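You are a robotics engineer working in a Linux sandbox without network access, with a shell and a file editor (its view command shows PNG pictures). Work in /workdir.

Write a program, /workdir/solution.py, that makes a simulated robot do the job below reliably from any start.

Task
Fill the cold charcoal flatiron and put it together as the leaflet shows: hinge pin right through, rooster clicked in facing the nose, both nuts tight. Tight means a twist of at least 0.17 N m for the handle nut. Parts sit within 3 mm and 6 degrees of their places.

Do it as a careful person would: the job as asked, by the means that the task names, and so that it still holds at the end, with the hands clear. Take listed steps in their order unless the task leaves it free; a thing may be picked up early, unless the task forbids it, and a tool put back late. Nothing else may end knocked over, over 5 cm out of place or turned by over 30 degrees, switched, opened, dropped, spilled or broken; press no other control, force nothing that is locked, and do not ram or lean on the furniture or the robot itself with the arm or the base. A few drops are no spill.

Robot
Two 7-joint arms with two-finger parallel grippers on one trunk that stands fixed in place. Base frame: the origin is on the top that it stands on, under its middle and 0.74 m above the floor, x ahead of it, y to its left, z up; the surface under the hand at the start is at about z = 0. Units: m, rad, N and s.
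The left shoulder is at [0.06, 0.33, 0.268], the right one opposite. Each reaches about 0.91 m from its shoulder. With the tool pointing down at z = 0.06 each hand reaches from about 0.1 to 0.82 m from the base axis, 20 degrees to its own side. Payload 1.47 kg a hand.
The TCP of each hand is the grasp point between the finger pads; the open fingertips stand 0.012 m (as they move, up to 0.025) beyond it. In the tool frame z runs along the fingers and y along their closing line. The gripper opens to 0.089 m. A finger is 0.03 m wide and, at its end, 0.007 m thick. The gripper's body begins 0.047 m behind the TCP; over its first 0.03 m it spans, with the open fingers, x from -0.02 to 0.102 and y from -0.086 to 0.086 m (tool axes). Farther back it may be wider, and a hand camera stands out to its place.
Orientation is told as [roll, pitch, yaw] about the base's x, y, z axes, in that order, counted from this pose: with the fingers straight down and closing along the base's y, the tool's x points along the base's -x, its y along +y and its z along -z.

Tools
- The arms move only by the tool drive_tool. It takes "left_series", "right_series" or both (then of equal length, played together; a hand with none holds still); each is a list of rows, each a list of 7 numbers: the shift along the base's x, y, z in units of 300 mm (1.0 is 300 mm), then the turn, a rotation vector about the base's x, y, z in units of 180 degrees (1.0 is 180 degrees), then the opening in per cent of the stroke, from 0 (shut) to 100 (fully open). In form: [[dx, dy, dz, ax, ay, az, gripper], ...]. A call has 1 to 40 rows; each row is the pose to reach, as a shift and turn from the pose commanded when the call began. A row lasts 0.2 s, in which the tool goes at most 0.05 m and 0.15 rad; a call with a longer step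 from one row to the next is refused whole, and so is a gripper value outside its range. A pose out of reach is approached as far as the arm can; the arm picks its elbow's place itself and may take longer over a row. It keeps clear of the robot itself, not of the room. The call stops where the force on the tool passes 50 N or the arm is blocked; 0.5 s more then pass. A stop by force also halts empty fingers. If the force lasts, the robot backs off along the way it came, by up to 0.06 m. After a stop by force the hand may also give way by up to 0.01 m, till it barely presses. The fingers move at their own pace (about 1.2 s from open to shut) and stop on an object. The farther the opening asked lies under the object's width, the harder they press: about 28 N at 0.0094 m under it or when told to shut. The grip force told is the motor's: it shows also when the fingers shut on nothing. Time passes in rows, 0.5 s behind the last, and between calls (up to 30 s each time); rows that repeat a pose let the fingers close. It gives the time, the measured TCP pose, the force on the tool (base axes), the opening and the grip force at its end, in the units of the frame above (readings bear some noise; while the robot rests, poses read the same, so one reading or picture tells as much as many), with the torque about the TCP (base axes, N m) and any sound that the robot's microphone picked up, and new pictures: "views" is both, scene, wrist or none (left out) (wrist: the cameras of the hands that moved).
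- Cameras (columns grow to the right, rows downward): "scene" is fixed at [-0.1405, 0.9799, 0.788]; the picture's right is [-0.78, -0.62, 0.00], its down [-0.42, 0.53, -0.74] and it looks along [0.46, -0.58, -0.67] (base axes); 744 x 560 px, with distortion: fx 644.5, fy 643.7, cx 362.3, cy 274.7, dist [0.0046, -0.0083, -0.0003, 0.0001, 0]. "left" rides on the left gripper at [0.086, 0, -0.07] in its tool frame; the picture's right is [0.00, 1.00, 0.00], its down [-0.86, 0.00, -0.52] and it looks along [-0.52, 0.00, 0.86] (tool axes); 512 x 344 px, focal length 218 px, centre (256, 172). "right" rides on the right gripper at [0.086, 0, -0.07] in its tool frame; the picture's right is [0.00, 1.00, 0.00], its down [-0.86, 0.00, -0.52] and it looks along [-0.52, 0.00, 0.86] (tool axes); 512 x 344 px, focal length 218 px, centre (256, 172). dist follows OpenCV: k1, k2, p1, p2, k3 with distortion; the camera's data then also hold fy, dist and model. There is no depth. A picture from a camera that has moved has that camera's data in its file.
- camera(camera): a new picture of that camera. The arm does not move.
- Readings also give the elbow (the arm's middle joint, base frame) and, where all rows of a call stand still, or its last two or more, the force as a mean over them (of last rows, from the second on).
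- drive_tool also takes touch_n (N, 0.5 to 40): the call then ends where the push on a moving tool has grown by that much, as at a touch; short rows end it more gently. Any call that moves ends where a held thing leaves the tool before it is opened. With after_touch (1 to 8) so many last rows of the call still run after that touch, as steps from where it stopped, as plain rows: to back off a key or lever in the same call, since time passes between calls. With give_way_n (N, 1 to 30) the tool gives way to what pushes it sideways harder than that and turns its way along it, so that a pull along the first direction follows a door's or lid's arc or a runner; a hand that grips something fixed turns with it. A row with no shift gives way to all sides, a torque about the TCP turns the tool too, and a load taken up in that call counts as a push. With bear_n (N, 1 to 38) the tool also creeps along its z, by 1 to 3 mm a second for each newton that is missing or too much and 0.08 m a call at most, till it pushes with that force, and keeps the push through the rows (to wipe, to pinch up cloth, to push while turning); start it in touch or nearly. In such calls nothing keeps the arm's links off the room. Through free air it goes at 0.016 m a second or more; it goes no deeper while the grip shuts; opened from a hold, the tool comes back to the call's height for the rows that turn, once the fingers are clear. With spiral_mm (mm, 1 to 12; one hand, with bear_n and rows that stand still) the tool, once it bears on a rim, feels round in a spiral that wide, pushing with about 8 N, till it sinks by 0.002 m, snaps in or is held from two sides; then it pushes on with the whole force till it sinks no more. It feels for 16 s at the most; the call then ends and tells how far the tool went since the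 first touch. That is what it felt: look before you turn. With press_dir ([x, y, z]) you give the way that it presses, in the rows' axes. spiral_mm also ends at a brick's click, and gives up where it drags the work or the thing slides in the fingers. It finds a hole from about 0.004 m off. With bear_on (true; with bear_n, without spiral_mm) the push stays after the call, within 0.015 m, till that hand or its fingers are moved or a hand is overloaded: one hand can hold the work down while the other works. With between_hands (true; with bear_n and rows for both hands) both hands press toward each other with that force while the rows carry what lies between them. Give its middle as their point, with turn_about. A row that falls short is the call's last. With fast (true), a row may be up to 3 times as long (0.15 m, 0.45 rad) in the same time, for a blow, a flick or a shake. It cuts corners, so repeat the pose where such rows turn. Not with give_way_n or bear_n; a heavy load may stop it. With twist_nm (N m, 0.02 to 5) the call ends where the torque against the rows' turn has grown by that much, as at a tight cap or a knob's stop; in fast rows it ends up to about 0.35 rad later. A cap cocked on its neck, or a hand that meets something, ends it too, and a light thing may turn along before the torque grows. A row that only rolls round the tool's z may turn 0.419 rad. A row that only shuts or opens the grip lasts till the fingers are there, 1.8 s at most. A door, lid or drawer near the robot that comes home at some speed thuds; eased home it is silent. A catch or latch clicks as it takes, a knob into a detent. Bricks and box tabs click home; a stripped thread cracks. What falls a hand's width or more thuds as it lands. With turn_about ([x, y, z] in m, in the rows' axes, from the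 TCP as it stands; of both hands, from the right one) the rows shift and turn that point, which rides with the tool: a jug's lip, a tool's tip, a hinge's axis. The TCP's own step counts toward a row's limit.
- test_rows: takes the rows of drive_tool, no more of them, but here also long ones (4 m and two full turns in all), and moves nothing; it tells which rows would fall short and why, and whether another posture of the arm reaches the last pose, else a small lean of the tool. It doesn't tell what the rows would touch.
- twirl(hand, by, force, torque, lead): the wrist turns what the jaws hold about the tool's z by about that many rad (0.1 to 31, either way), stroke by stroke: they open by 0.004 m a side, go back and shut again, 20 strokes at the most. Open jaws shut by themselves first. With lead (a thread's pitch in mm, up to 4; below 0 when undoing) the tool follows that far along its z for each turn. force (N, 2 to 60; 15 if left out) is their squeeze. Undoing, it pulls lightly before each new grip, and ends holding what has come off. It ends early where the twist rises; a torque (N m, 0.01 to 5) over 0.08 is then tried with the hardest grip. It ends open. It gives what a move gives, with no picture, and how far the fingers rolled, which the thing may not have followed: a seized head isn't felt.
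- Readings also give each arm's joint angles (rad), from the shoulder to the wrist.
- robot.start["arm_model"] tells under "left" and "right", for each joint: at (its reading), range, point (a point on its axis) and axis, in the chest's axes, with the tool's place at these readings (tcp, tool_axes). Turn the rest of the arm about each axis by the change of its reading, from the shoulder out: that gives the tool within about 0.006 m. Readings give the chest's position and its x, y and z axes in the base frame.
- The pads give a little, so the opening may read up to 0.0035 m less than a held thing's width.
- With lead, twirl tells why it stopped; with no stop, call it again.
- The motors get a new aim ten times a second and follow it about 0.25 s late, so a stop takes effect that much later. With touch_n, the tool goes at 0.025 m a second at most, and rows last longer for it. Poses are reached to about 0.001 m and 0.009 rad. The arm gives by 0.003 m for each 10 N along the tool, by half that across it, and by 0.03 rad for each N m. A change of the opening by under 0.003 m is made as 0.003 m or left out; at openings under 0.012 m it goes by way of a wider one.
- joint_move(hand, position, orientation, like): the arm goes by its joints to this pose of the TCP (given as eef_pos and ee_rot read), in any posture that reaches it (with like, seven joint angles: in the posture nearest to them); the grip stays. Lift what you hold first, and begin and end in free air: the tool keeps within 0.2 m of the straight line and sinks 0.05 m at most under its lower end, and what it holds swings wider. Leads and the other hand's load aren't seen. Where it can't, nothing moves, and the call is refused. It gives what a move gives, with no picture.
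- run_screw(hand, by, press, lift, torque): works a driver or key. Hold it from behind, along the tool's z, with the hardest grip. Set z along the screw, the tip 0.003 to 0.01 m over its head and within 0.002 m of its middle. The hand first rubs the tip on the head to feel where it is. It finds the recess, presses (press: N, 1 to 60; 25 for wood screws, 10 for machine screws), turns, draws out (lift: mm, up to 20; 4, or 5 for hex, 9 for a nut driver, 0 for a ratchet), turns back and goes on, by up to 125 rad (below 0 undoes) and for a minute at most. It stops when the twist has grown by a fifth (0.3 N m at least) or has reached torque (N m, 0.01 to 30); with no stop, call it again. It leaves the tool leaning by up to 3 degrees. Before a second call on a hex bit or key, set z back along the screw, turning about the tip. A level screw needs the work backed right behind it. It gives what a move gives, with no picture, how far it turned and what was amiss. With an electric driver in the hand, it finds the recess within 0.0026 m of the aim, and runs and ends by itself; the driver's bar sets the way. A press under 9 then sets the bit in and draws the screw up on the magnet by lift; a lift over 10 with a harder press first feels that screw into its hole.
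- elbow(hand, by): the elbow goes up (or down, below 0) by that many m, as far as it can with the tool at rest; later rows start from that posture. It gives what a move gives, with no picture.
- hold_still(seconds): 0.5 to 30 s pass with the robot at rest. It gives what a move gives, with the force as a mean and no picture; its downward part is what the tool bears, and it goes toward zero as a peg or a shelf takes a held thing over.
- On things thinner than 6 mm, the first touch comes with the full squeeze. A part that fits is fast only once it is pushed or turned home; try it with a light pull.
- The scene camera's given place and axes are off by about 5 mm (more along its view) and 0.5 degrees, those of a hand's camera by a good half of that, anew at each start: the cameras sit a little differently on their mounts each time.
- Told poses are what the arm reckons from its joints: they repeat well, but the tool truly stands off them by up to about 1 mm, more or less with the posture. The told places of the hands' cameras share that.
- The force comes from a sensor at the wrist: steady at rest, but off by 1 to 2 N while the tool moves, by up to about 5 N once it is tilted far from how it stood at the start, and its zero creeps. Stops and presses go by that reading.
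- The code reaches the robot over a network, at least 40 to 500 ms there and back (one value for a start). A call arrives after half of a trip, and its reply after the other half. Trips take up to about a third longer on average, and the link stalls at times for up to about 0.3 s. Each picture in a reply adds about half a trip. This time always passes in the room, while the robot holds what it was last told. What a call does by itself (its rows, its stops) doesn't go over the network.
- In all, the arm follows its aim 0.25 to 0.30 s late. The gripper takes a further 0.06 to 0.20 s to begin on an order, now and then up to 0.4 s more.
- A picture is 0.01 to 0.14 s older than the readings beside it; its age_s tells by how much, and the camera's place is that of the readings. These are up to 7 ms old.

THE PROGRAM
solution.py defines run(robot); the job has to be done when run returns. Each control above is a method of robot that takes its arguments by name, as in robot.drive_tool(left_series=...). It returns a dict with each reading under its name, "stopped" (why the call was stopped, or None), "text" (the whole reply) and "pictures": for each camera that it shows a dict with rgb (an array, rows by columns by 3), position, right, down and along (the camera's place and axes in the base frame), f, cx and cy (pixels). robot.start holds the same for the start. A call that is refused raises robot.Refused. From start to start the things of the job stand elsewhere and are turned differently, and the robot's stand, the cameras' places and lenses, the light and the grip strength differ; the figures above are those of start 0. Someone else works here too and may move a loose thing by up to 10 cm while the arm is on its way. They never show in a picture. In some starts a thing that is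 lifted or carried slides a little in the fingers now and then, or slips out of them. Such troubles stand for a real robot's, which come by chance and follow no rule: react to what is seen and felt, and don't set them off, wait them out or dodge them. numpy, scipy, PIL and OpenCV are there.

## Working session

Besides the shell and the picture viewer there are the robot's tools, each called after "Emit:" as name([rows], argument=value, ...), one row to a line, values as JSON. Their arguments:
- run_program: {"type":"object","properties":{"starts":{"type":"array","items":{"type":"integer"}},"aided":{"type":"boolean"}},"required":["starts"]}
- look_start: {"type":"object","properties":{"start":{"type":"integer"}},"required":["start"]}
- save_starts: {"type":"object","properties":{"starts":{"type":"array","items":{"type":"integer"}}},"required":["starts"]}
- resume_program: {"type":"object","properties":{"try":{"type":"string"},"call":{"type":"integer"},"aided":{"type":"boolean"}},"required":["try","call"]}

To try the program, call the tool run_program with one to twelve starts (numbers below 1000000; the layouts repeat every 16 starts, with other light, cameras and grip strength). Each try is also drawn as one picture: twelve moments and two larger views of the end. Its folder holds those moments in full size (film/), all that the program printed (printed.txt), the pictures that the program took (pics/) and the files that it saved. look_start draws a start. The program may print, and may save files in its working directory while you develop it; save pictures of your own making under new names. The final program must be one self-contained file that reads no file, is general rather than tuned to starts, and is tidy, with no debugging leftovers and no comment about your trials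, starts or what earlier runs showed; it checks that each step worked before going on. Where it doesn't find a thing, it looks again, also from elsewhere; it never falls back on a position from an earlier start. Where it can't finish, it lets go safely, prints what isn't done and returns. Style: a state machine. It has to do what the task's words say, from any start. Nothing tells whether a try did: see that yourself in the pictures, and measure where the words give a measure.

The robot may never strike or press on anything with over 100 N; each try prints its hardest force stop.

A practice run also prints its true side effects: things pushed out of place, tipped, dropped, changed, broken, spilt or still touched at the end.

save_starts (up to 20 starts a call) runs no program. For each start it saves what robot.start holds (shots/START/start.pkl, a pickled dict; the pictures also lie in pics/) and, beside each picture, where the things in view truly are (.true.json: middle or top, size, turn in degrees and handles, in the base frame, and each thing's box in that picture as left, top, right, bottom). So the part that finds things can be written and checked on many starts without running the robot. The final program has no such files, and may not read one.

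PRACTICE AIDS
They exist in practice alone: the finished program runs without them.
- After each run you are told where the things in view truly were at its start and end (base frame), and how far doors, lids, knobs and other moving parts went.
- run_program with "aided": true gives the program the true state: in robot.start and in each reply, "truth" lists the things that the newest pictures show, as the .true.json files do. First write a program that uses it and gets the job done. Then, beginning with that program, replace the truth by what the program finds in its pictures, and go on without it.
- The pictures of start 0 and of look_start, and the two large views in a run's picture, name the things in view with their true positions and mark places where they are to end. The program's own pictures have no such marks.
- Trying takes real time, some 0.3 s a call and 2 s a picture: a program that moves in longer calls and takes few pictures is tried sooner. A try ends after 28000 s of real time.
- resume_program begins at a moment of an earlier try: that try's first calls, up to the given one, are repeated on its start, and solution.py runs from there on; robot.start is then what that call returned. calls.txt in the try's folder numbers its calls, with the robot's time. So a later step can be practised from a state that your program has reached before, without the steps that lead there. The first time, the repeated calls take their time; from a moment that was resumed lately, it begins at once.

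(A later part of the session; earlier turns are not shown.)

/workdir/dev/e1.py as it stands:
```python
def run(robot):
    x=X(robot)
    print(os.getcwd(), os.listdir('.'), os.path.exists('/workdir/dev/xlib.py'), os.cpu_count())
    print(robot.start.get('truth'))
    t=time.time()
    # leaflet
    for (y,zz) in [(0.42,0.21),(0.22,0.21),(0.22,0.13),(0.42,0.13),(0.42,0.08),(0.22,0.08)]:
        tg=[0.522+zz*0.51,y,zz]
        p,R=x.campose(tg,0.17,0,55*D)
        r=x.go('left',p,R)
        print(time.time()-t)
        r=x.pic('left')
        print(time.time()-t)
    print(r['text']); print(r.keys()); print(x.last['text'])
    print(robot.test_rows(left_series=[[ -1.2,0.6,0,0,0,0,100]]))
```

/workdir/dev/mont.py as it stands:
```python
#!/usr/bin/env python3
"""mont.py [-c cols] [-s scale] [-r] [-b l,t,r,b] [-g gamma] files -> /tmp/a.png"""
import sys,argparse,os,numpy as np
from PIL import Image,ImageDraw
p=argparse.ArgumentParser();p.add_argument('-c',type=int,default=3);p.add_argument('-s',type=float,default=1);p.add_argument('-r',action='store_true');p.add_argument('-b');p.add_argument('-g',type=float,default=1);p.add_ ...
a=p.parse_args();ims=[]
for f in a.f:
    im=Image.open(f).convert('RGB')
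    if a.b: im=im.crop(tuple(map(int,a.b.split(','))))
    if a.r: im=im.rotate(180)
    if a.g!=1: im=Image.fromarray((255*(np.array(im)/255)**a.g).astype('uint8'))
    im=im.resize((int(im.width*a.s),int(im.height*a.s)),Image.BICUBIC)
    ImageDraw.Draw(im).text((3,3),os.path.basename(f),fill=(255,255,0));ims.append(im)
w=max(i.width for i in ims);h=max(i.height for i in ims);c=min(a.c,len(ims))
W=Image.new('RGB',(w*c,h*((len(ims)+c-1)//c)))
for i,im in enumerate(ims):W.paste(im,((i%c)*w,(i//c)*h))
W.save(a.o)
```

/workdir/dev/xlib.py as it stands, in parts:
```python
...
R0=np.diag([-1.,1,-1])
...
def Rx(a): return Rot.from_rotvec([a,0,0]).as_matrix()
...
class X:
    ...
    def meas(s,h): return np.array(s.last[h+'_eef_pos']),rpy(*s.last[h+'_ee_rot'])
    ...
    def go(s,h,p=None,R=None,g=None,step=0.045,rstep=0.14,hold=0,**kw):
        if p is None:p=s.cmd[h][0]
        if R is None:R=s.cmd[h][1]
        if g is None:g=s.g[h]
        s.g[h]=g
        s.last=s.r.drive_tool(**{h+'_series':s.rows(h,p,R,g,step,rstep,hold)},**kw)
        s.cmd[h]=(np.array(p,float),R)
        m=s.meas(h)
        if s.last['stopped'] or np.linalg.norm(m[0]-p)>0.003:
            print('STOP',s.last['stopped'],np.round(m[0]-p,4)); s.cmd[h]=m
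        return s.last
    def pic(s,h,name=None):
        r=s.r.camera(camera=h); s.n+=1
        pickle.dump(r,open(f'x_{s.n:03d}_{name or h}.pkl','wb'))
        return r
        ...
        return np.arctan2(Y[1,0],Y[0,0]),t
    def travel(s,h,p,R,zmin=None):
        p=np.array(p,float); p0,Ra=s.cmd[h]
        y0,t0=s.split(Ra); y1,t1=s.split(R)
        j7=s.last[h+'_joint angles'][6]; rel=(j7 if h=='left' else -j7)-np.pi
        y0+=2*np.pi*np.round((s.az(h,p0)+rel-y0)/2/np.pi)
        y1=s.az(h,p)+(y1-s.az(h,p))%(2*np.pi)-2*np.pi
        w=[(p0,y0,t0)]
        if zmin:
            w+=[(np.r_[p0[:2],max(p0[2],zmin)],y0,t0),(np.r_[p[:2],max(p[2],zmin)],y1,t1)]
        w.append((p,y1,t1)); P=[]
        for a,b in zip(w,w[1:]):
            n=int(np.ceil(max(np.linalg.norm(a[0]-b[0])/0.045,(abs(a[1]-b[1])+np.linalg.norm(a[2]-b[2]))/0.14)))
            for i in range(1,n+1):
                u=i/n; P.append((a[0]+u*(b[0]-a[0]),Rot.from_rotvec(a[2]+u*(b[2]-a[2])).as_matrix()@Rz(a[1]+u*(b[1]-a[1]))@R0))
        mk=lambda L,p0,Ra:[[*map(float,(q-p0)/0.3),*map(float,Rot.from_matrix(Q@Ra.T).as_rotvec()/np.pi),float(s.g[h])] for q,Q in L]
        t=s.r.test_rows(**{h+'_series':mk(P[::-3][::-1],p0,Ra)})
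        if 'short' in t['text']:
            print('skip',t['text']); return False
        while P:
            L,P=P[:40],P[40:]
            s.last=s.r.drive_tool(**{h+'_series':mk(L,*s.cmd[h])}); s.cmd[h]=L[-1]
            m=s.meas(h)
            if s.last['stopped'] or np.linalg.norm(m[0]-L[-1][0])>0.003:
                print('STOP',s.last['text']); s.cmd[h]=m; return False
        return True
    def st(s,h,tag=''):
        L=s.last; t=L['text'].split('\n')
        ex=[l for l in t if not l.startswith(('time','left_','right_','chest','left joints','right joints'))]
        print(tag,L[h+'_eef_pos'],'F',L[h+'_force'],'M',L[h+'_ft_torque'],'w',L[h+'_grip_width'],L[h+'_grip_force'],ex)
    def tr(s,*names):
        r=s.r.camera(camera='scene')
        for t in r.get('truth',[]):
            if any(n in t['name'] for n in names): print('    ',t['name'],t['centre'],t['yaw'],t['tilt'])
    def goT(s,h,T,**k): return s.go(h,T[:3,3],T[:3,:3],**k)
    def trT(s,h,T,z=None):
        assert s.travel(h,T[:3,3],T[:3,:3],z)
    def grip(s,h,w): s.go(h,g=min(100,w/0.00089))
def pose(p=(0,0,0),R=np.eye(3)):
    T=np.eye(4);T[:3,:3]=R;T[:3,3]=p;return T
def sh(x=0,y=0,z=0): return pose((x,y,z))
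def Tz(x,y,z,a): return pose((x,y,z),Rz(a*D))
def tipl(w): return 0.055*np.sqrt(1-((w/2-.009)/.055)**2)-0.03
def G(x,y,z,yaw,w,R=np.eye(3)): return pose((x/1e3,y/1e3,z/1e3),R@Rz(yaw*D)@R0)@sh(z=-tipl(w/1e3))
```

Emit:
run_program(starts=[2], aided=true)

```text
start 2: the program crashed; ended at 77 s after 55 calls; force stops 0; side effects: none; picture: runs/005_start2/film.png
truly, at the start (base frame, m): fire grate middle [0.199, 0.522, 0.023], turned 36.0 degrees; charcoal briquette middle [0.389, 0.446, 0.021], turned -46.0 degrees; charcoal briquette middle [0.31, 0.577, 0.021], turned -176.0 degrees; charcoal briquette middle [0.208, 0.285, 0.021], turned -21.0 degrees; flatiron lid middle [0.218, 0.058, 0.061], turned 69.0 degrees; hinge pin middle [0.422, 0.145, 0.026], turned -90.0 degrees; heat shield middle [0.423, 0.218, 0.015], turned 179.0 degrees; wooden handle middle [0.377, 0.025, 0.02], turned -90.0 degrees; rooster latch middle [0.452, 0.516, 0.017], turned 151.0 degrees; handle nut middle [0.516, -0.004, 0.007], turned -73.0 degrees; handle nut middle [0.465, -0.026, 0.016], turned -95.0 degrees; charcoal flatiron leaflet middle [0.618, 0.316, 0.133], turned -93.0 degrees; charcoal flatiron work board middle [0.342, 0.3, 0.017], turned -90.0 degrees; flatiron body middle [0.292, 0.299, 0.05], turned -90.0 degrees
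truly, at the end (base frame, m): fire grate middle [0.29, 0.293, 0.039], turned -90.0 degrees; charcoal briquette middle [0.389, 0.446, 0.021], turned -46.0 degrees; charcoal briquette middle [0.31, 0.577, 0.021], turned -176.0 degrees; charcoal briquette middle [0.208, 0.285, 0.021], turned -21.0 degrees; flatiron lid middle [0.218, 0.058, 0.061], turned 69.0 degrees; hinge pin middle [0.422, 0.145, 0.026], turned -90.0 degrees; heat shield middle [0.423, 0.218, 0.015], turned 179.0 degrees; wooden handle middle [0.377, 0.025, 0.02], turned -90.0 degrees; rooster latch middle [0.452, 0.516, 0.017], turned 151.0 degrees; handle nut middle [0.516, -0.004, 0.007], turned -73.0 degrees; handle nut middle [0.465, -0.026, 0.016], turned -95.0 degrees; flatiron body middle [0.292, 0.3, 0.05], turned -90.0 degrees; charcoal flatiron work board middle [0.342, 0.3, 0.017], turned -90.0 degrees; charcoal flatiron leaflet middle [0.618, 0.316, 0.133], turned -93.0 degrees
 the force on the tool changed by as much as was asked; the commanded pose now lies on the row's line, as far along as the tool got [-0.0109  0.     -0.0006]
probe 34 [0.3201, 0.2795, 0.0667] F [0.3, -0.2, 0.9] M [0.02, 0.09, 0.0] w 0.0 22.6 ["stopped in row 23 (left hand): the force on the tool changed by as much as was asked; the commanded pose now lies on the row's line, as far along as the tool got"]
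STOP stopped in row 21 (left hand): the force on the tool changed by as much as was asked; the commanded pose now lies on the row's line, as far along as the tool got [-0.0108 -0.0002  0.0002]
probe 26 [0.3202, 0.2793, 0.0595] F [-0.2, -0.2, 0.1] M [0.03, 0.01, 0.0] w 0.0 22.4 ["stopped in row 21 (left hand): the force on the tool changed by as much as was asked; the commanded pose now lies on the row's line, as far along as the tool got"]
     flatiron body [0.292, 0.3, 0.05] -90.0 0
at [0.1967, 0.5207, 0.0442] F [0.3, -0.5, 0.2] M [0.07, 0.05, 0.0] w 0.0248 0.0 []
gripped [0.1967, 0.5206, 0.0443] F [0.7, -0.8, 0.3] M [0.09, 0.11, -0.02] w 0.004 25.9 []
lifted [0.1971, 0.52, 0.1246] F [0.3, -0.3, -1.9] M [0.04, 0.06, 0.0] w 0.004 25.8 []
     fire grate [0.29, 0.292, 0.11] -90.0 0
STOP stopped in row 9 (left hand): the force on the tool changed by as much as was asked; the commanded pose now lies on the row's line, as far along as the tool got [-0.0005 -0.0001  0.0455]
down [0.2905, 0.2932, 0.1041] F [0.6, 0.0, -1.6] M [0.01, 0.09, -0.01] w 0.004 26.2 ["stopped in row 9 (left hand): the force on the tool changed by as much as was asked; the commanded pose now lies on the row's line, as far along as the tool got"]
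     fire grate [0.29, 0.293, 0.039] -90.0 0
     flatiron body [0.292, 0.3, 0.05] -90.0 0
skip left hand would fall short: row 9, 10, 11, 12, 13, 14, 15, 16 (row 9: joint 2, 7 at its end (1 is at the shoulder); short by 0.008 m and 2.286 rad; another posture of the arm reaches the last pose)
Traceback (most recent call last):
  File "solution.py", line 116, in run
    x.trT(h,sh(z=.05)@BR@g,.15); x.grip(h,.075); x.goT(h,BR@g,step=.02); x.grip(h,0); x.st(h,'gripped')
    ~~~~~^^^^^^^^^^^^^^^^^^^^^^
  File "solution.py", line 84, in trT
    assert s.travel(h,T[:3,3],T[:3,:3],z)
           ~~~~~~~~^^^^^^^^^^^^^^^^^^^^^^
AssertionError
```

```bash
cd /workdir; d=$(ls -d runs/*|tail -1); cut -c1-400 $d/printed.txt | head -22; dev/mont.py -g .7 $(ls $d/pics/*{left,right}.png | grep -v 000_ | sort)
```

```text
skip right hand would fall short: row 10, 11, 12, 13, 14 (row 10: joint 7 at its end (1 is at the shoulder); short by 0.002 m and 1.169 rad; another posture of the arm reaches the last pose)
 [0.3297, 0.1999, 0.1998] F [0.3, 0.1, 0.3] M [-0.01, 0.04, 0.0] w 0.0889 0.1 []
 [0.3298, 0.1999, 0.1998] F [0.2, 0.3, 0.2] M [-0.04, 0.03, 0.0] w 0.054 0.1 []
 [0.3298, 0.1999, 0.1998] F [0.2, 0.3, 0.2] M [-0.05, 0.03, 0.0] w 0.0 22.7 []
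 [0.3299, 0.1999, 0.2002] F [0.4, 0.2, 0.2] M [-0.03, 0.06, 0.0] w 0.0 22.5 []
skip right hand would fall short: row 10, 11, 12, 13, 14 (row 10: joint 7 at its end (1 is at the shoulder); short by 0.002 m and 1.134 rad; another posture of the arm reaches the last pose)
STOP stopped in row 33 (left hand): the force on the tool changed by as much as was asked; the commanded pose now lies on the row's line, as far along as the tool got [-0.0049 -0.0004 -0.0005]
probe 58 [0.3261, 0.2791, 0.0908] F [0.1, 0.3, 0.4] M [-0.05, 0.09, 0.0] w 0.0 23.0 ["stopped in row 33 (left hand): the force on the tool changed by as much as was asked; the commanded pose now lies on the row's line, as far along as the tool got"]
STOP stopped in row 21 (left hand): the force on the tool changed by as much as was asked; the commanded pose now lies on the row's line, as far along as the tool got [-0.011   0.0002  0.0006]
probe 50 [0.32, 0.2797, 0.0839] F [-0.5, 0.0, 0.6] M [0.02, 0.03, 0.0] w 0.0 22.5 ["stopped in row 21 (left hand): the force on the tool changed by as much as was asked; the commanded pose now lies on the row's line, as far along as the tool got"]
STOP stopped in row 22 (left hand): the force on the tool changed by as much as was asked; the commanded pose now lies on the row's line, as far along as the tool got [-0.0107  0.0001  0.0001]
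probe 42 [0.3203, 0.2796, 0.0754] F [-0.3, -0.3, 0.2] M [0.02, 0.02, 0.0] w 0.0 22.3 ["stopped in row 22 (left hand): the force on the tool changed by as much as was asked; the commanded pose now lies on the row's line, as far along as the tool got"]
STOP stopped in row 23 (left hand): the force on the tool changed by as much as was asked; the commanded pose now lies on the row's line, as far along as the tool got [-0.0109  0.     -0.0006]
probe 34 [0.3201, 0.2795, 0.0667] F [0.3, -0.2, 0.9] M [0.02, 0.09, 0.0] w 0.0 22.6 ["stopped in row 23 (left hand): the force on the tool changed by as much as was asked; the commanded pose now lies on the row's line, as far along as the tool got"]
STOP stopped in row 21 (left hand): the force on the tool changed by as much as was asked; the commanded pose now lies on the row's line, as far along as the tool got [-0.0108 -0.0002  0.0002]
probe 26 [0.3202, 0.2793, 0.0595] F [-0.2, -0.2, 0.1] M [0.03, 0.01, 0.0] w 0.0 22.4 ["stopped in row 21 (left hand): the force on the tool changed by as much as was asked; the commanded pose now lies on the row's line, as far along as the tool got"]
     flatiron body [0.292, 0.3, 0.05] -90.0 0
at [0.1967, 0.5207, 0.0442] F [0.3, -0.5, 0.2] M [0.07, 0.05, 0.0] w 0.0248 0.0 []
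gripped [0.1967, 0.5206, 0.0443] F [0.7, -0.8, 0.3] M [0.09, 0.11, -0.02] w 0.004 25.9 []
lifted [0.1971, 0.52, 0.1246] F [0.3, -0.3, -1.9] M [0.04, 0.06, 0.0] w 0.004 25.8 []
     fire grate [0.29, 0.292, 0.11] -90.0 0
STOP stopped in row 9 (left hand): the force on the tool changed by as much as was asked; the commanded pose now lies on the row's line, as far along as the tool got [-0.0005 -0.0001  0.0455]
```

View /tmp/a.png

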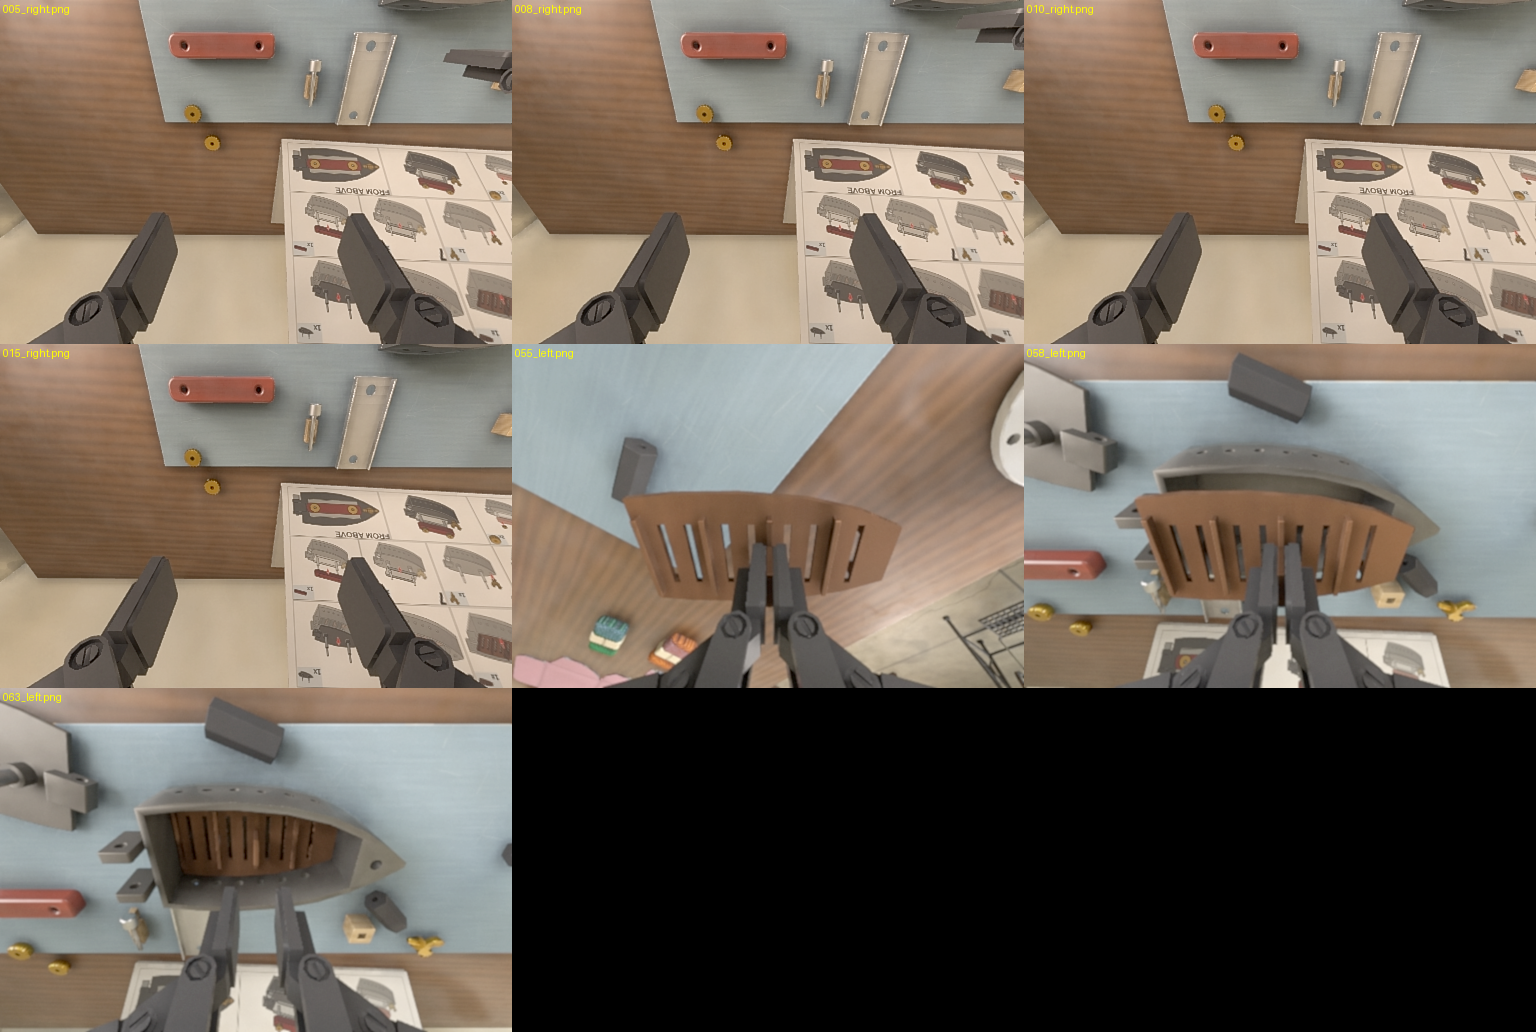

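```bash
cd /workdir; python3 - <<'EOF'
s=open('dev/xlib.py').read()
s=s.replace("def travel(s,h,p,R,zmin=None):","def travel(s,h,p,R,zmin=None,k=0):").replace("%(2*np.pi)-2*np.pi\n","%(2*np.pi)-2*np.pi+k*2*np.pi\n")
s=s.replace("        assert s.travel(h,T[:3,3],T[:3,:3],z)","""        for k in(0,1,-1):
            if s.travel(h,T[:3,3],T[:3,:3],z,k): return
        s.go(h,np.r_[s.cmd[h][0][:2],.3])
        s.last=s.r.joint_move(hand=h,position=[T[0,3],T[1,3],.3],orientation=list(Rot.from_matrix(T[:3,:3]@R0).as_euler('xyz'))); s.st(h,'jm'); s.cmd[h]=s.meas(h); s.goT(h,T)""")
s=s.replace("print('STOP',s.last['stopped'],np.round(m[0]-p,4))","print('STOP',np.round(m[0]-p,4))").replace("print('skip',t['text'])","print('skip',t['text'][-130:])")
s=s.replace("L[h+'_grip_force'],ex)","L[h+'_grip_force'],' '.join(ex).replace(\"the force on the tool changed by as much as was asked; the commanded pose now lies on the row's line, as far along as the tool got\",'touch'))")
open('dev/xlib.py','w').write(s)
EOF
cat > dev/e4.py <<'EOF'
def run(robot):
    x=X(robot)
    B=Tz(.2913,.2995,.009,-90); h='left'
    x.grip(h,0)
    for z in(56,54,52):
        x.trT(h,B@G(20,22,z,0,0),0.15 if z==56 else None)
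        x.goT(h,B@G(20,40,z,0,0),step=0.0005,touch_n=2.5); x.st(h,f'probe {z}'); x.goT(h,B@G(20,22,z,0,0))
    x.goT(h,B@G(-20,10,56,0,0)); x.goT(h,B@G(-20,10,50,0,0));x.goT(h,B@G(-20,30,50,0,0),step=0.0005,touch_n=2.5); x.st(h,'probe front'); x.goT(h,B@G(-20,10,50,0,0))
    for BR,bx,off in((Tz(.309,.5766,.021,-85.7),-13.3,4),(Tz(.2073,.285,.021,69.1),22.7,0)):
        g=G(0,-off,4,90,54)
        x.trT(h,sh(z=.09)@BR@g,.15); x.grip(h,.07); x.goT(h,BR@g,step=.02); x.grip(h,0); x.st(h,'gripped')
        T=B@Tz(bx/1e3,0,.05,90)@g
        x.trT(h,sh(z=.04)@T,.15); x.pic(h,'briq')
        x.goT(h,T,step=.004,touch_n=4); x.st(h,'down'); x.tr('briq'); x.grip(h,.0565); x.st(h,'open'); x.goT(h,sh(z=.05)@T,step=.01); x.pic(h,'briq'); x.tr('briq')
    BR=Tz(.3882,.446,.021,44); g=G(-12,0,-3,0,28)
    x.trT(h,sh(z=.05)@BR@g,.15); x.grip(h,.036); x.goT(h,BR@g,step=.01,touch_n=5); x.grip(h,0); x.st(h,'gripped')
    x.goT(h,sh(z=.05)@BR@g); x.last=robot.hold_still(seconds=15); x.st(h,'held'); x.tr('briq')
    BR=Tz(.33,.5,.021,90); x.trT(h,sh(z=.03)@BR@g); x.goT(h,BR@g,step=.01); x.grip(h,.07)
    g=G(0,0,4,90,54); x.trT(h,sh(z=.04)@BR@g,.09);x.goT(h,BR@g,step=.02); x.grip(h,0); x.st(h,'gripped')
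    T=B@Tz(.0557,0,.05,90)@g
    x.trT(h,sh(z=.04)@T,.15);x.goT(h,T,step=.004,touch_n=4); x.st(h,'down'); x.grip(h,.0565); x.goT(h,sh(z=.05)@T,step=.01); x.pic(h,'briq'); x.tr('briq','grate','body')
    x.trT(h,G(330,600,200,-90,89),.2)
    h='right'
    L=Tz(.2173,.0582,.009,69.2); g=G(52.2,0,42,90,11)
    x.trT(h,sh(z=.08)@L@g,.25); x.grip(h,.03); x.goT(h,L@g,step=.01,touch_n=5); x.st(h,'at'); x.grip(h,0); x.st(h,'gripped')
    x.goT(h,sh(z=.09)@L@g,step=.02,hold=3); x.st(h,'lifted'); x.pic(h,'lid'); x.tr('lid')
    T=B@sh(z=.057)@g
    x.trT(h,sh(z=.035)@T); x.pic(h,'lid'); x.tr('lid')
    x.goT(h,sh(z=-.003)@T,step=.002,touch_n=12); x.st(h,'down'); x.tr('lid'); x.grip(h,.03); x.goT(h,sh(z=.08)@T,step=.02); x.pic(h,'lid'); x.tr('lid','body')
EOF
cat dev/xlib.py dev/e4.py > solution.py; tail -3 runs/005_start2/calls.txt
```

```text
53 76.4 s camera
54 76.6 s camera
55 76.7 s test_rows
```

Emit:
resume_program(try="005_start2", call=62, aided=true)

```text
refused: call: 1 to 55 in that try
```

```bash
cd /workdir; d=$(ls -d runs/*|tail -1); echo $d; cut -c1-250 $d/printed.txt; tail -3 $d/calls.txt; dev/mont.py -g .7 $(ls $d/pics/*{left,right}.png | grep -v 000_ | sort)
```

```text
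runs/005_start2
skip right hand would fall short: row 10, 11, 12, 13, 14 (row 10: joint 7 at its end (1 is at the shoulder); short by 0.002 m and 1.169 rad; another posture of the arm reaches the last pose)
 [0.3297, 0.1999, 0.1998] F [0.3, 0.1, 0.3] M [-0.01, 0.04, 0.0] w 0.0889 0.1 []
 [0.3298, 0.1999, 0.1998] F [0.2, 0.3, 0.2] M [-0.04, 0.03, 0.0] w 0.054 0.1 []
 [0.3298, 0.1999, 0.1998] F [0.2, 0.3, 0.2] M [-0.05, 0.03, 0.0] w 0.0 22.7 []
 [0.3299, 0.1999, 0.2002] F [0.4, 0.2, 0.2] M [-0.03, 0.06, 0.0] w 0.0 22.5 []
skip right hand would fall short: row 10, 11, 12, 13, 14 (row 10: joint 7 at its end (1 is at the shoulder); short by 0.002 m and 1.134 rad; another posture of the arm reaches the last pose)
STOP stopped in row 33 (left hand): the force on the tool changed by as much as was asked; the commanded pose now lies on the row's line, as far along as the tool got [-0.0049 -0.0004 -0.0005]
probe 58 [0.3261, 0.2791, 0.0908] F [0.1, 0.3, 0.4] M [-0.05, 0.09, 0.0] w 0.0 23.0 ["stopped in row 33 (left hand): the force on the tool changed by as much as was asked; the commanded pose now lies on the row's line, as far along as the tool got"]
STOP stopped in row 21 (left hand): the force on the tool changed by as much as was asked; the commanded pose now lies on the row's line, as far along as the tool got [-0.011   0.0002  0.0006]
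probe 50 [0.32, 0.2797, 0.0839] F [-0.5, 0.0, 0.6] M [0.02, 0.03, 0.0] w 0.0 22.5 ["stopped in row 21 (left hand): the force on the tool changed by as much as was asked; the commanded pose now lies on the row's line, as far along as the tool got"]
STOP stopped in row 22 (left hand): the force on the tool changed by as much as was asked; the commanded pose now lies on the row's line, as far along as the tool got [-0.0107  0.0001  0.0001]
probe 42 [0.3203, 0.2796, 0.0754] F [-0.3, -0.3, 0.2] M [0.02, 0.02, 0.0] w 0.0 22.3 ["stopped in row 22 (left hand): the force on the tool changed by as much as was asked; the commanded pose now lies on the row's line, as far along as the tool got"]
STOP stopped in row 23 (left hand): the force on the tool changed by as much as was asked; the commanded pose now lies on the row's line, as far along as the tool got [-0.0109  0.     -0.0006]
probe 34 [0.3201, 0.2795, 0.0667] F [0.3, -0.2, 0.9] M [0.02, 0.09, 0.0] w 0.0 22.6 ["stopped in row 23 (left hand): the force on the tool changed by as much as was asked; the commanded pose now lies on the row's line, as far along as the tool got"]
STOP stopped in row 21 (left hand): the force on the tool changed by as much as was asked; the commanded pose now lies on the row's line, as far along as the tool got [-0.0108 -0.0002  0.0002]
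probe 26 [0.3202, 0.2793, 0.0595] F [-0.2, -0.2, 0.1] M [0.03, 0.01, 0.0] w 0.0 22.4 ["stopped in row 21 (left hand): the force on the tool changed by as much as was asked; the commanded pose now lies on the row's line, as far along as the tool got"]
     flatiron body [0.292, 0.3, 0.05] -90.0 0
at [0.1967, 0.5207, 0.0442] F [0.3, -0.5, 0.2] M [0.07, 0.05, 0.0] w 0.0248 0.0 []
gripped [0.1967, 0.5206, 0.0443] F [0.7, -0.8, 0.3] M [0.09, 0.11, -0.02] w 0.004 25.9 []
lifted [0.1971, 0.52, 0.1246] F [0.3, -0.3, -1.9] M [0.04, 0.06, 0.0] w 0.004 25.8 []
     fire grate [0.29, 0.292, 0.11] -90.0 0
STOP stopped in row 9 (left hand): the force on the tool changed by as much as was asked; the commanded pose now lies on the row's line, as far along as the tool got [-0.0005 -0.0001  0.0455]
down [0.2905, 0.2932, 0.1041] F [0.6, 0.0, -1.6] M [0.01, 0.09, -0.01] w 0.004 26.2 ["stopped in row 9 (left hand): the force on the tool changed by as much as was asked; the commanded pose now lies on the row's line, as far along as the tool got"]
     fire grate [0.29, 0.293, 0.039] -90.0 0
     flatiron body [0.292, 0.3, 0.05] -90.0 0
skip left hand would fall short: row 9, 10, 11, 12, 13, 14, 15, 16 (row 9: joint 2, 7 at its end (1 is at the shoulder); short by 0.008 m and 2.286 rad; another posture of the arm reaches the last pose)
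Traceback (most recent call last):
  File "solution.py", line 116, in run
    x.trT(h,sh(z=.05)@BR@g,.15); x.grip(h,.075); x.goT(h,BR@g,step=.02); x.grip(h,0); x.st(h,'gripped')
    ~~~~~^^^^^^^^^^^^^^^^^^^^^^
  File "solution.py", line 84, in trT
    assert s.travel(h,T[:3,3],T[:3,:3],z)
           ~~~~~~~~^^^^^^^^^^^^^^^^^^^^^^
AssertionError
53 76.4 s camera
54 76.6 s camera
55 76.7 s test_rows
```

Emit:
resume_program(try="005_start2", call=52, aided=true)

```text
start 2: the program ran to its end; ended at 245 s after 104 calls; force stops 0; side effects: none; picture: runs/006_start2/film.png
truly, at the start (base frame, m): fire grate middle [0.199, 0.522, 0.023], turned 36.0 degrees; charcoal briquette middle [0.389, 0.446, 0.021], turned -46.0 degrees; charcoal briquette middle [0.31, 0.577, 0.021], turned -176.0 degrees; charcoal briquette middle [0.208, 0.285, 0.021], turned -21.0 degrees; flatiron lid middle [0.218, 0.058, 0.061], turned 69.0 degrees; hinge pin middle [0.422, 0.145, 0.026], turned -90.0 degrees; heat shield middle [0.423, 0.218, 0.015], turned 179.0 degrees; wooden handle middle [0.377, 0.025, 0.02], turned -90.0 degrees; rooster latch middle [0.452, 0.516, 0.017], turned 151.0 degrees; handle nut middle [0.516, -0.004, 0.007], turned -73.0 degrees; handle nut middle [0.465, -0.026, 0.016], turned -95.0 degrees; charcoal flatiron leaflet middle [0.618, 0.316, 0.133], turned -93.0 degrees; charcoal flatiron work board middle [0.342, 0.3, 0.017], turned -90.0 degrees; flatiron body middle [0.292, 0.299, 0.05], turned -90.0 degrees
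truly, at the end (base frame, m): fire grate middle [0.29, 0.293, 0.039], turned -90.0 degrees; charcoal briquette middle [0.386, 0.535, 0.021], turned -47.0 degrees; charcoal briquette middle [0.293, 0.314, 0.043], turned -89.0 degrees; charcoal briquette middle [0.208, 0.285, 0.021], turned -21.0 degrees; flatiron lid middle [0.293, 0.303, 0.128], turned -95.0 degrees; hinge pin middle [0.422, 0.145, 0.026], turned -90.0 degrees; heat shield middle [0.423, 0.218, 0.015], turned 179.0 degrees; wooden handle middle [0.377, 0.025, 0.02], turned -90.0 degrees; rooster latch middle [0.452, 0.516, 0.017], turned 151.0 degrees; handle nut middle [0.516, -0.004, 0.007], turned -73.0 degrees; handle nut middle [0.465, -0.026, 0.016], turned -95.0 degrees; flatiron body middle [0.292, 0.299, 0.05], turned -90.0 degrees; charcoal flatiron work board middle [0.342, 0.3, 0.017], turned -90.0 degrees; charcoal flatiron leaflet middle [0.618, 0.316, 0.133], turned -93.0 degrees
l briquette [0.293, 0.314, 0.043] -89.0 0
     charcoal briquette [0.208, 0.285, 0.021] -21.0 0
STOP [ 0.     -0.0001  0.0149]
gripped [0.3795, 0.4377, 0.0577] F [0.4, 0.3, 0.5] M [-0.04, 0.06, 0.0] w 0.0 22.4 
held [0.379, 0.4373, 0.0928] F [0.0, 0.5, 0.5] M [-0.06, 0.01, -0.01] w 0.0 22.6 
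     charcoal briquette [0.386, 0.535, 0.021] -47.0 0
     charcoal briquette [0.293, 0.314, 0.043] -89.0 0
     charcoal briquette [0.208, 0.285, 0.021] -21.0 0
gripped [0.3294, 0.5005, 0.0465] F [0.4, 0.2, 0.3] M [-0.03, 0.06, 0.0] w 0.0 22.7 
down [0.2917, 0.2442, 0.0846] F [0.1, 0.2, 0.4] M [-0.03, 0.03, -0.01] w 0.0 22.9 
     fire grate [0.29, 0.293, 0.039] -90.0 0
     charcoal briquette [0.386, 0.535, 0.021] -47.0 0
     charcoal briquette [0.293, 0.314, 0.043] -89.0 0
     charcoal briquette [0.208, 0.285, 0.021] -21.0 0
     flatiron body [0.292, 0.3, 0.05] -90.0 0
skip 9: joint 2, 7 at its end (1 is at the shoulder); short by 0.011 m and 1.292 rad; another posture of the arm reaches the last pose)
skip 9: joint 2, 7 at its end (1 is at the shoulder); short by 0.002 m and 0.401 rad; another posture of the arm reaches the last pose)
skip  7: joint 2, 7 at its end (1 is at the shoulder); short by 0.016 m and 0.14 rad; another posture of the arm reaches the last pose)
jm [0.3295, 0.6006, 0.2999] F [0.3, 0.1, 0.2] M [-0.01, 0.05, 0.0] w 0.0562 0.0 
at [0.2355, 0.1067, 0.0754] F [0.4, 0.0, 0.1] M [-0.01, 0.06, 0.01] w 0.0295 0.1 
gripped [0.2355, 0.1068, 0.0754] F [0.6, 0.2, 0.1] M [0.01, 0.12, 0.03] w 0.0108 27.8 
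lifted [0.2359, 0.1074, 0.1663] F [0.2, -0.1, -6.3] M [0.24, -0.03, -0.01] w 0.0108 27.9 
     flatiron lid [0.218, 0.058, 0.151] 69.0 1
skip w 9 (row 9: the arm would meet the robot's body; short by 0.002 m and 0.733 rad; another posture of the arm reaches the last pose)
skip  24 (row 9: the arm would meet the robot's body; short by 0.001 m and 0.663 rad; another posture of the arm reaches the last pose)
skip , 7 (row 6: the arm would meet the robot's body; short by 0.015 m and 0.279 rad; another posture of the arm reaches the last pose)
jm [0.2917, 0.247, 0.3001] F [0.8, -0.2, -6.2] M [-0.21, 0.14, 0.0] w 0.0108 28.1 
     flatiron lid [0.293, 0.3, 0.152] -94.0 1
STOP [0.0001 0.0011 0.0204]
down [0.2914, 0.2484, 0.1503] F [0.7, 1.0, -4.1] M [-0.26, 0.06, 0.01] w 0.0112 27.7 stopped in row 16 (right hand): touch
     flatiron lid [0.294, 0.3, 0.134] -94.0 2
     flatiron lid [0.293, 0.303, 0.128] -95.0 7
     flatiron body [0.292, 0.299, 0.05] -90.0 0
```

```bash
cd /workdir; d=$(ls -d runs/*|tail -1); echo $d; cut -c1-200 $d/printed.txt | head -36; dev/mont.py -g .7 $(ls $d/pics/*{left,right}.png | grep -v 000_ | sort|tail -9)
```

```text
runs/006_start2
skip 9: joint 2, 7 at its end (1 is at the shoulder); short by 0.001 m and 1.676 rad; another posture of the arm reaches the last pose)
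skip 9: joint 2, 7 at its end (1 is at the shoulder); short by 0.001 m and 1.676 rad; another posture of the arm reaches the last pose)
skip 4: joint 2, 7 at its end (1 is at the shoulder); short by 0.003 m and 0.157 rad; another posture of the arm reaches the last pose)
jm [0.3133, 0.279, 0.2998] F [0.3, 0.2, 0.2] M [-0.03, 0.06, -0.01] w 0.0 22.3 
STOP [-0.0052  0.0004 -0.0005]
probe 56 [0.3261, 0.2799, 0.0888] F [0.0, 0.3, 0.1] M [-0.02, 0.11, 0.0] w 0.0 23.2 stopped in row 29 (left hand): touch
STOP [-0.005   0.0001  0.0001]
probe 54 [0.3263, 0.2796, 0.0874] F [-0.5, 0.0, 0.3] M [0.01, 0.03, 0.01] w 0.0 23.0 stopped in row 30 (left hand): touch
STOP [-0.0109  0.0003  0.0005]
probe 52 [0.3204, 0.2798, 0.0858] F [-0.3, 0.4, 0.4] M [-0.04, 0.05, 0.0] w 0.0 22.8 stopped in row 19 (left hand): touch
STOP [-0.0063 -0.0004 -0.0004]
probe front [0.315, 0.3191, 0.0829] F [0.0, 0.2, 0.1] M [-0.04, 0.01, -0.01] w 0.0 22.6 stopped in row 30 (left hand): touch
gripped [0.3051, 0.5767, 0.0475] F [0.3, 0.2, 0.7] M [0.01, 0.04, 0.0] w 0.054 27.6 
skip  9: joint 2, 7 at its end (1 is at the shoulder); short by 0.007 m and 1.71 rad; another posture of the arm reaches the last pose)
skip  4: joint 2, 7 at its end (1 is at the shoulder); short by 0.01 m and 0.052 rad; another posture of the arm reaches the last pose)
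skip 9: joint 2, 7 at its end (1 is at the shoulder); short by 0.003 m and 1.379 rad; another posture of the arm reaches the last pose)
jm [0.2912, 0.3091, 0.2997] F [0.5, -0.1, -0.1] M [0.01, 0.09, -0.01] w 0.054 27.1 
down [0.2915, 0.3086, 0.0857] F [0.2, 0.4, 0.1] M [-0.05, 0.04, -0.01] w 0.054 27.0 
     charcoal briquette [0.389, 0.446, 0.021] -46.0 0
     charcoal briquette [0.292, 0.314, 0.059] -90.0 0
     charcoal briquette [0.208, 0.285, 0.021] -21.0 0
open [0.2914, 0.3086, 0.0854] F [0.3, 0.2, 0.1] M [-0.03, 0.06, -0.01] w 0.0562 0.1 
     charcoal briquette [0.389, 0.446, 0.021] -46.0 0
     charcoal briquette [0.293, 0.314, 0.043] -89.0 0
     charcoal briquette [0.208, 0.285, 0.021] -21.0 0
STOP [ 0.0022 -0.0012  0.029 ]
gripped [0.2092, 0.2837, 0.0755] F [0.3, 0.1, 0.2] M [-0.02, 0.05, -0.01] w 0.0 22.3 
down [0.2911, 0.2766, 0.084] F [0.6, 0.0, 0.0] M [0.0, 0.1, 0.0] w 0.0 22.1 
     charcoal briquette [0.389, 0.446, 0.021] -46.0 0
     charcoal briquette [0.293, 0.314, 0.043] -89.0 0
     charcoal briquette [0.208, 0.285, 0.021] -21.0 0
open [0.2914, 0.2766, 0.084] F [2.2, 0.1, -0.2] M [-0.02, 0.04, 0.0] w 0.0565 0.0 
     charcoal briquette [0.389, 0.446, 0.021] -46.0 0
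     charcoal briquette [0.293, 0.314, 0.043] -89.0 0
     charcoal briquette [0.208, 0.285, 0.021] -21.0 0
STOP [ 0.     -0.0001  0.0149]
```

View /tmp/a.png

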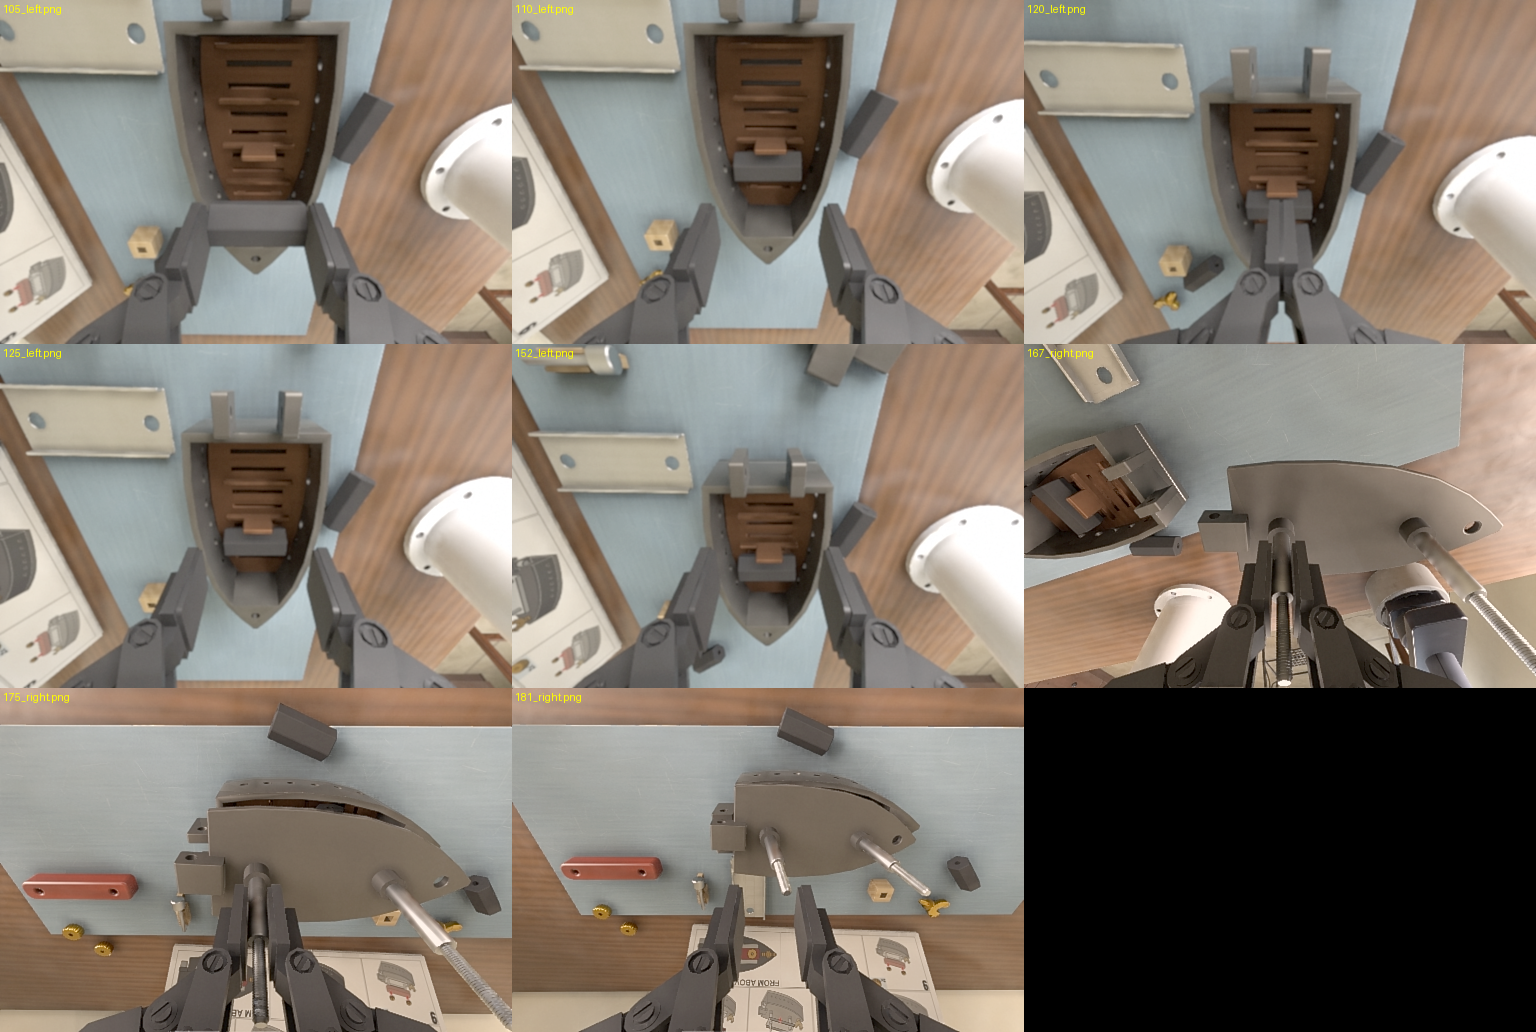

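```bash
cd /workdir; tail -12 runs/006_start2/calls.txt; cat > dev/e5.py <<'EOF'
def run(robot):
    x=X(robot)
    B=Tz(.2913,.2995,.009,-90); h='right'
    g=G(52.2,0,42,94,11)
    T=B@sh(z=.057)@g
    x.goT(h,sh(z=.025)@T,rstep=.02); x.tr('lid')
    x.goT(h,sh(z=-.003)@T,step=.002,touch_n=12); x.st(h,'down'); x.tr('lid'); x.grip(h,.03); x.goT(h,sh(z=.08)@T,step=.02); x.pic(h,'lid'); x.tr('lid','body')
    P=Tz(.4214,.1453,.0262,0); g=pose((-.034,0,0),Rx(35*D)@R0)@sh(z=.004-tipl(.015))
    x.trT(h,P@g@sh(z=-.06),.22); x.pic(h,'pin'); x.grip(h,.021); x.goT(h,P@g,step=.01,touch_n=5); x.st(h,'at'); x.grip(h,0); x.st(h,'gripped')
    x.goT(h,sh(z=.07)@P@g); x.pic(h,'pin'); x.tr('pin')
    T=B@Tz(.0957,-.0036,.071,90)@g
    x.goT(h,sh(-.055,-.06,.03)@T); x.goT(h,sh(-.052)@T); x.pic(h,'pin'); x.tr('pin')
    for d in(-.044,-.038,-.03,-.02,-.012,-.006,-.003,0,.002):
        x.goT(h,sh(d)@T,step=.002,touch_n=15,hold=2); x.st(h,f'in {d}'); 
    x.tr('pin','body','lid');x.pic(h,'pin')
EOF
cat dev/xlib.py dev/e5.py > solution.py
```

```text
145 228.3 s test_rows
146 229.6 s drive_tool
147 234.1 s joint_move
148 236.2 s drive_tool
149 236.3 s camera
150 236.5 s camera
151 240.3 s drive_tool
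152 240.4 s camera
153 242.8 s drive_tool
154 244.4 s drive_tool
155 244.5 s camera
156 244.7 s camera
```

Emit:
resume_program(try="006_start2", call=148, aided=true)

```text
start 2: the program ran to its end; ended at 276 s after 32 calls; force stops 0; side effects: coal lid is still touched; coal pin is still touched; picture: runs/007_start2/film.png
truly, at the start (base frame, m): fire grate middle [0.199, 0.522, 0.023], turned 36.0 degrees; charcoal briquette middle [0.389, 0.446, 0.021], turned -46.0 degrees; charcoal briquette middle [0.31, 0.577, 0.021], turned -176.0 degrees; charcoal briquette middle [0.208, 0.285, 0.021], turned -21.0 degrees; flatiron lid middle [0.218, 0.058, 0.061], turned 69.0 degrees; hinge pin middle [0.422, 0.145, 0.026], turned -90.0 degrees; heat shield middle [0.423, 0.218, 0.015], turned 179.0 degrees; wooden handle middle [0.377, 0.025, 0.02], turned -90.0 degrees; rooster latch middle [0.452, 0.516, 0.017], turned 151.0 degrees; handle nut middle [0.516, -0.004, 0.007], turned -73.0 degrees; handle nut middle [0.465, -0.026, 0.016], turned -95.0 degrees; charcoal flatiron leaflet middle [0.618, 0.316, 0.133], turned -93.0 degrees; charcoal flatiron work board middle [0.342, 0.3, 0.017], turned -90.0 degrees; flatiron body middle [0.292, 0.299, 0.05], turned -90.0 degrees
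truly, at the end (base frame, m): fire grate middle [0.297, 0.292, 0.039], turned -85.0 degrees; charcoal briquette middle [0.387, 0.535, 0.021], turned -47.0 degrees; charcoal briquette middle [0.297, 0.313, 0.043], turned -84.0 degrees; charcoal briquette middle [0.208, 0.285, 0.021], turned -21.0 degrees; flatiron lid middle [0.3, 0.304, 0.126], turned -83.0 degrees; hinge pin middle [0.288, 0.202, 0.079], turned -90.0 degrees; heat shield middle [0.423, 0.218, 0.015], turned 179.0 degrees; wooden handle middle [0.377, 0.025, 0.02], turned -90.0 degrees; rooster latch middle [0.452, 0.516, 0.017], turned 151.0 degrees; handle nut middle [0.516, -0.004, 0.007], turned -73.0 degrees; handle nut middle [0.465, -0.026, 0.016], turned -95.0 degrees; flatiron body middle [0.298, 0.298, 0.05], turned -85.0 degrees; charcoal flatiron work board middle [0.342, 0.3, 0.017], turned -90.0 degrees; folded green pouch middle [0.26, 0.9, 0.009], turned -86.0 degrees; folded orange pouch middle [0.16, 0.865, 0.009], turned -96.0 degrees; charcoal flatiron leaflet middle [0.618, 0.316, 0.133], turned -93.0 degrees
     flatiron lid [0.289, 0.299, 0.142] -90.0 1
STOP [-0.0013  0.0008  0.0205]
down [0.29, 0.2481, 0.1504] F [-0.6, 0.6, -3.6] M [-0.35, 0.0, -0.03] w 0.0112 28.0 stopped in row 9 (right hand): touch
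     flatiron lid [0.283, 0.3, 0.134] -84.0 3
     flatiron lid [0.287, 0.302, 0.127] -84.0 10
     flatiron body [0.292, 0.299, 0.05] -90.0 0
at [0.3882, 0.1325, 0.0424] F [-0.5, -0.7, 0.5] M [0.04, -0.06, -0.05] w 0.0209 0.1 
gripped [0.3882, 0.1326, 0.0427] F [-0.6, -0.2, 1.2] M [0.07, -0.08, -0.04] w 0.0155 27.8 
     hinge pin [0.422, 0.144, 0.096] -89.0 90
     hinge pin [0.237, 0.203, 0.08] -89.0 90
in -0.044 [0.2103, 0.1912, 0.0965] F [-0.6, -0.7, -0.1] M [0.07, -0.06, -0.06] w 0.0155 28.1 
in -0.038 [0.2162, 0.1914, 0.0963] F [-0.4, -0.6, -0.2] M [0.07, -0.02, -0.03] w 0.0155 27.7 
in -0.03 [0.2242, 0.1912, 0.0971] F [-0.6, -0.2, 0.2] M [-0.03, -0.05, -0.06] w 0.0155 27.4 
in -0.02 [0.2337, 0.1914, 0.0966] F [-2.0, -0.4, -0.2] M [0.02, -0.07, -0.05] w 0.0155 28.4 
in -0.012 [0.2404, 0.1912, 0.0963] F [-4.6, -2.7, 1.3] M [0.09, -0.1, 0.01] w 0.0155 27.4 
STOP [-0.0064 -0.0001 -0.0009]
in -0.006 [0.2413, 0.1917, 0.0963] F [-10.4, -2.2, 2.2] M [0.14, -0.11, 0.15] w 0.0155 27.5 
STOP [ 0.0027 -0.0011 -0.001 ]
in -0.003 [0.2534, 0.1907, 0.0962] F [-7.0, -2.9, -0.6] M [0.03, -0.04, 0.11] w 0.0155 27.8 
in 0 [0.2537, 0.1908, 0.0964] F [-6.6, -3.3, -1.9] M [0.01, 0.0, 0.04] w 0.0155 27.8 
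in 0.002 [0.2539, 0.1907, 0.0962] F [-9.4, -6.9, 0.6] M [-0.01, -0.08, 0.05] w 0.0155 28.0 
     flatiron lid [0.3, 0.304, 0.126] -83.0 9
     hinge pin [0.288, 0.202, 0.079] -90.0 90
     flatiron body [0.298, 0.298, 0.05] -85.0 0
```

```bash
cd /workdir; d=$(ls -d runs/*|tail -1); echo $d; cut -c1-200 $d/printed.txt | head -16; tail -4 $d/calls.txt; dev/mont.py -g .7 $(ls $d/pics/*{left,right}.png | grep -v 000_ | sort|tail -5) $d/film/11*
```

```text
runs/007_start2
     flatiron lid [0.289, 0.299, 0.142] -90.0 1
STOP [-0.0013  0.0008  0.0205]
down [0.29, 0.2481, 0.1504] F [-0.6, 0.6, -3.6] M [-0.35, 0.0, -0.03] w 0.0112 28.0 stopped in row 9 (right hand): touch
     flatiron lid [0.283, 0.3, 0.134] -84.0 3
     flatiron lid [0.287, 0.302, 0.127] -84.0 10
     flatiron body [0.292, 0.299, 0.05] -90.0 0
at [0.3882, 0.1325, 0.0424] F [-0.5, -0.7, 0.5] M [0.04, -0.06, -0.05] w 0.0209 0.1 
gripped [0.3882, 0.1326, 0.0427] F [-0.6, -0.2, 1.2] M [0.07, -0.08, -0.04] w 0.0155 27.8 
     hinge pin [0.422, 0.144, 0.096] -89.0 90
     hinge pin [0.237, 0.203, 0.08] -89.0 90
in -0.044 [0.2103, 0.1912, 0.0965] F [-0.6, -0.7, -0.1] M [0.07, -0.06, -0.06] w 0.0155 28.1 
in -0.038 [0.2162, 0.1914, 0.0963] F [-0.4, -0.6, -0.2] M [0.07, -0.02, -0.03] w 0.0155 27.7 
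in -0.03 [0.2242, 0.1912, 0.0971] F [-0.6, -0.2, 0.2] M [-0.03, -0.05, -0.06] w 0.0155 27.4 
in -0.02 [0.2337, 0.1914, 0.0966] F [-2.0, -0.4, -0.2] M [0.02, -0.07, -0.05] w 0.0155 28.4 
in -0.012 [0.2404, 0.1912, 0.0963] F [-4.6, -2.7, 1.3] M [0.09, -0.1, 0.01] w 0.0155 27.4 
STOP [-0.0064 -0.0001 -0.0009]
177 274.1 s drive_tool
178 275.6 s drive_tool
179 275.7 s camera
180 275.9 s camerals: cannot access 'runs/007_start2/pics/*left.png': No such file or directory
```

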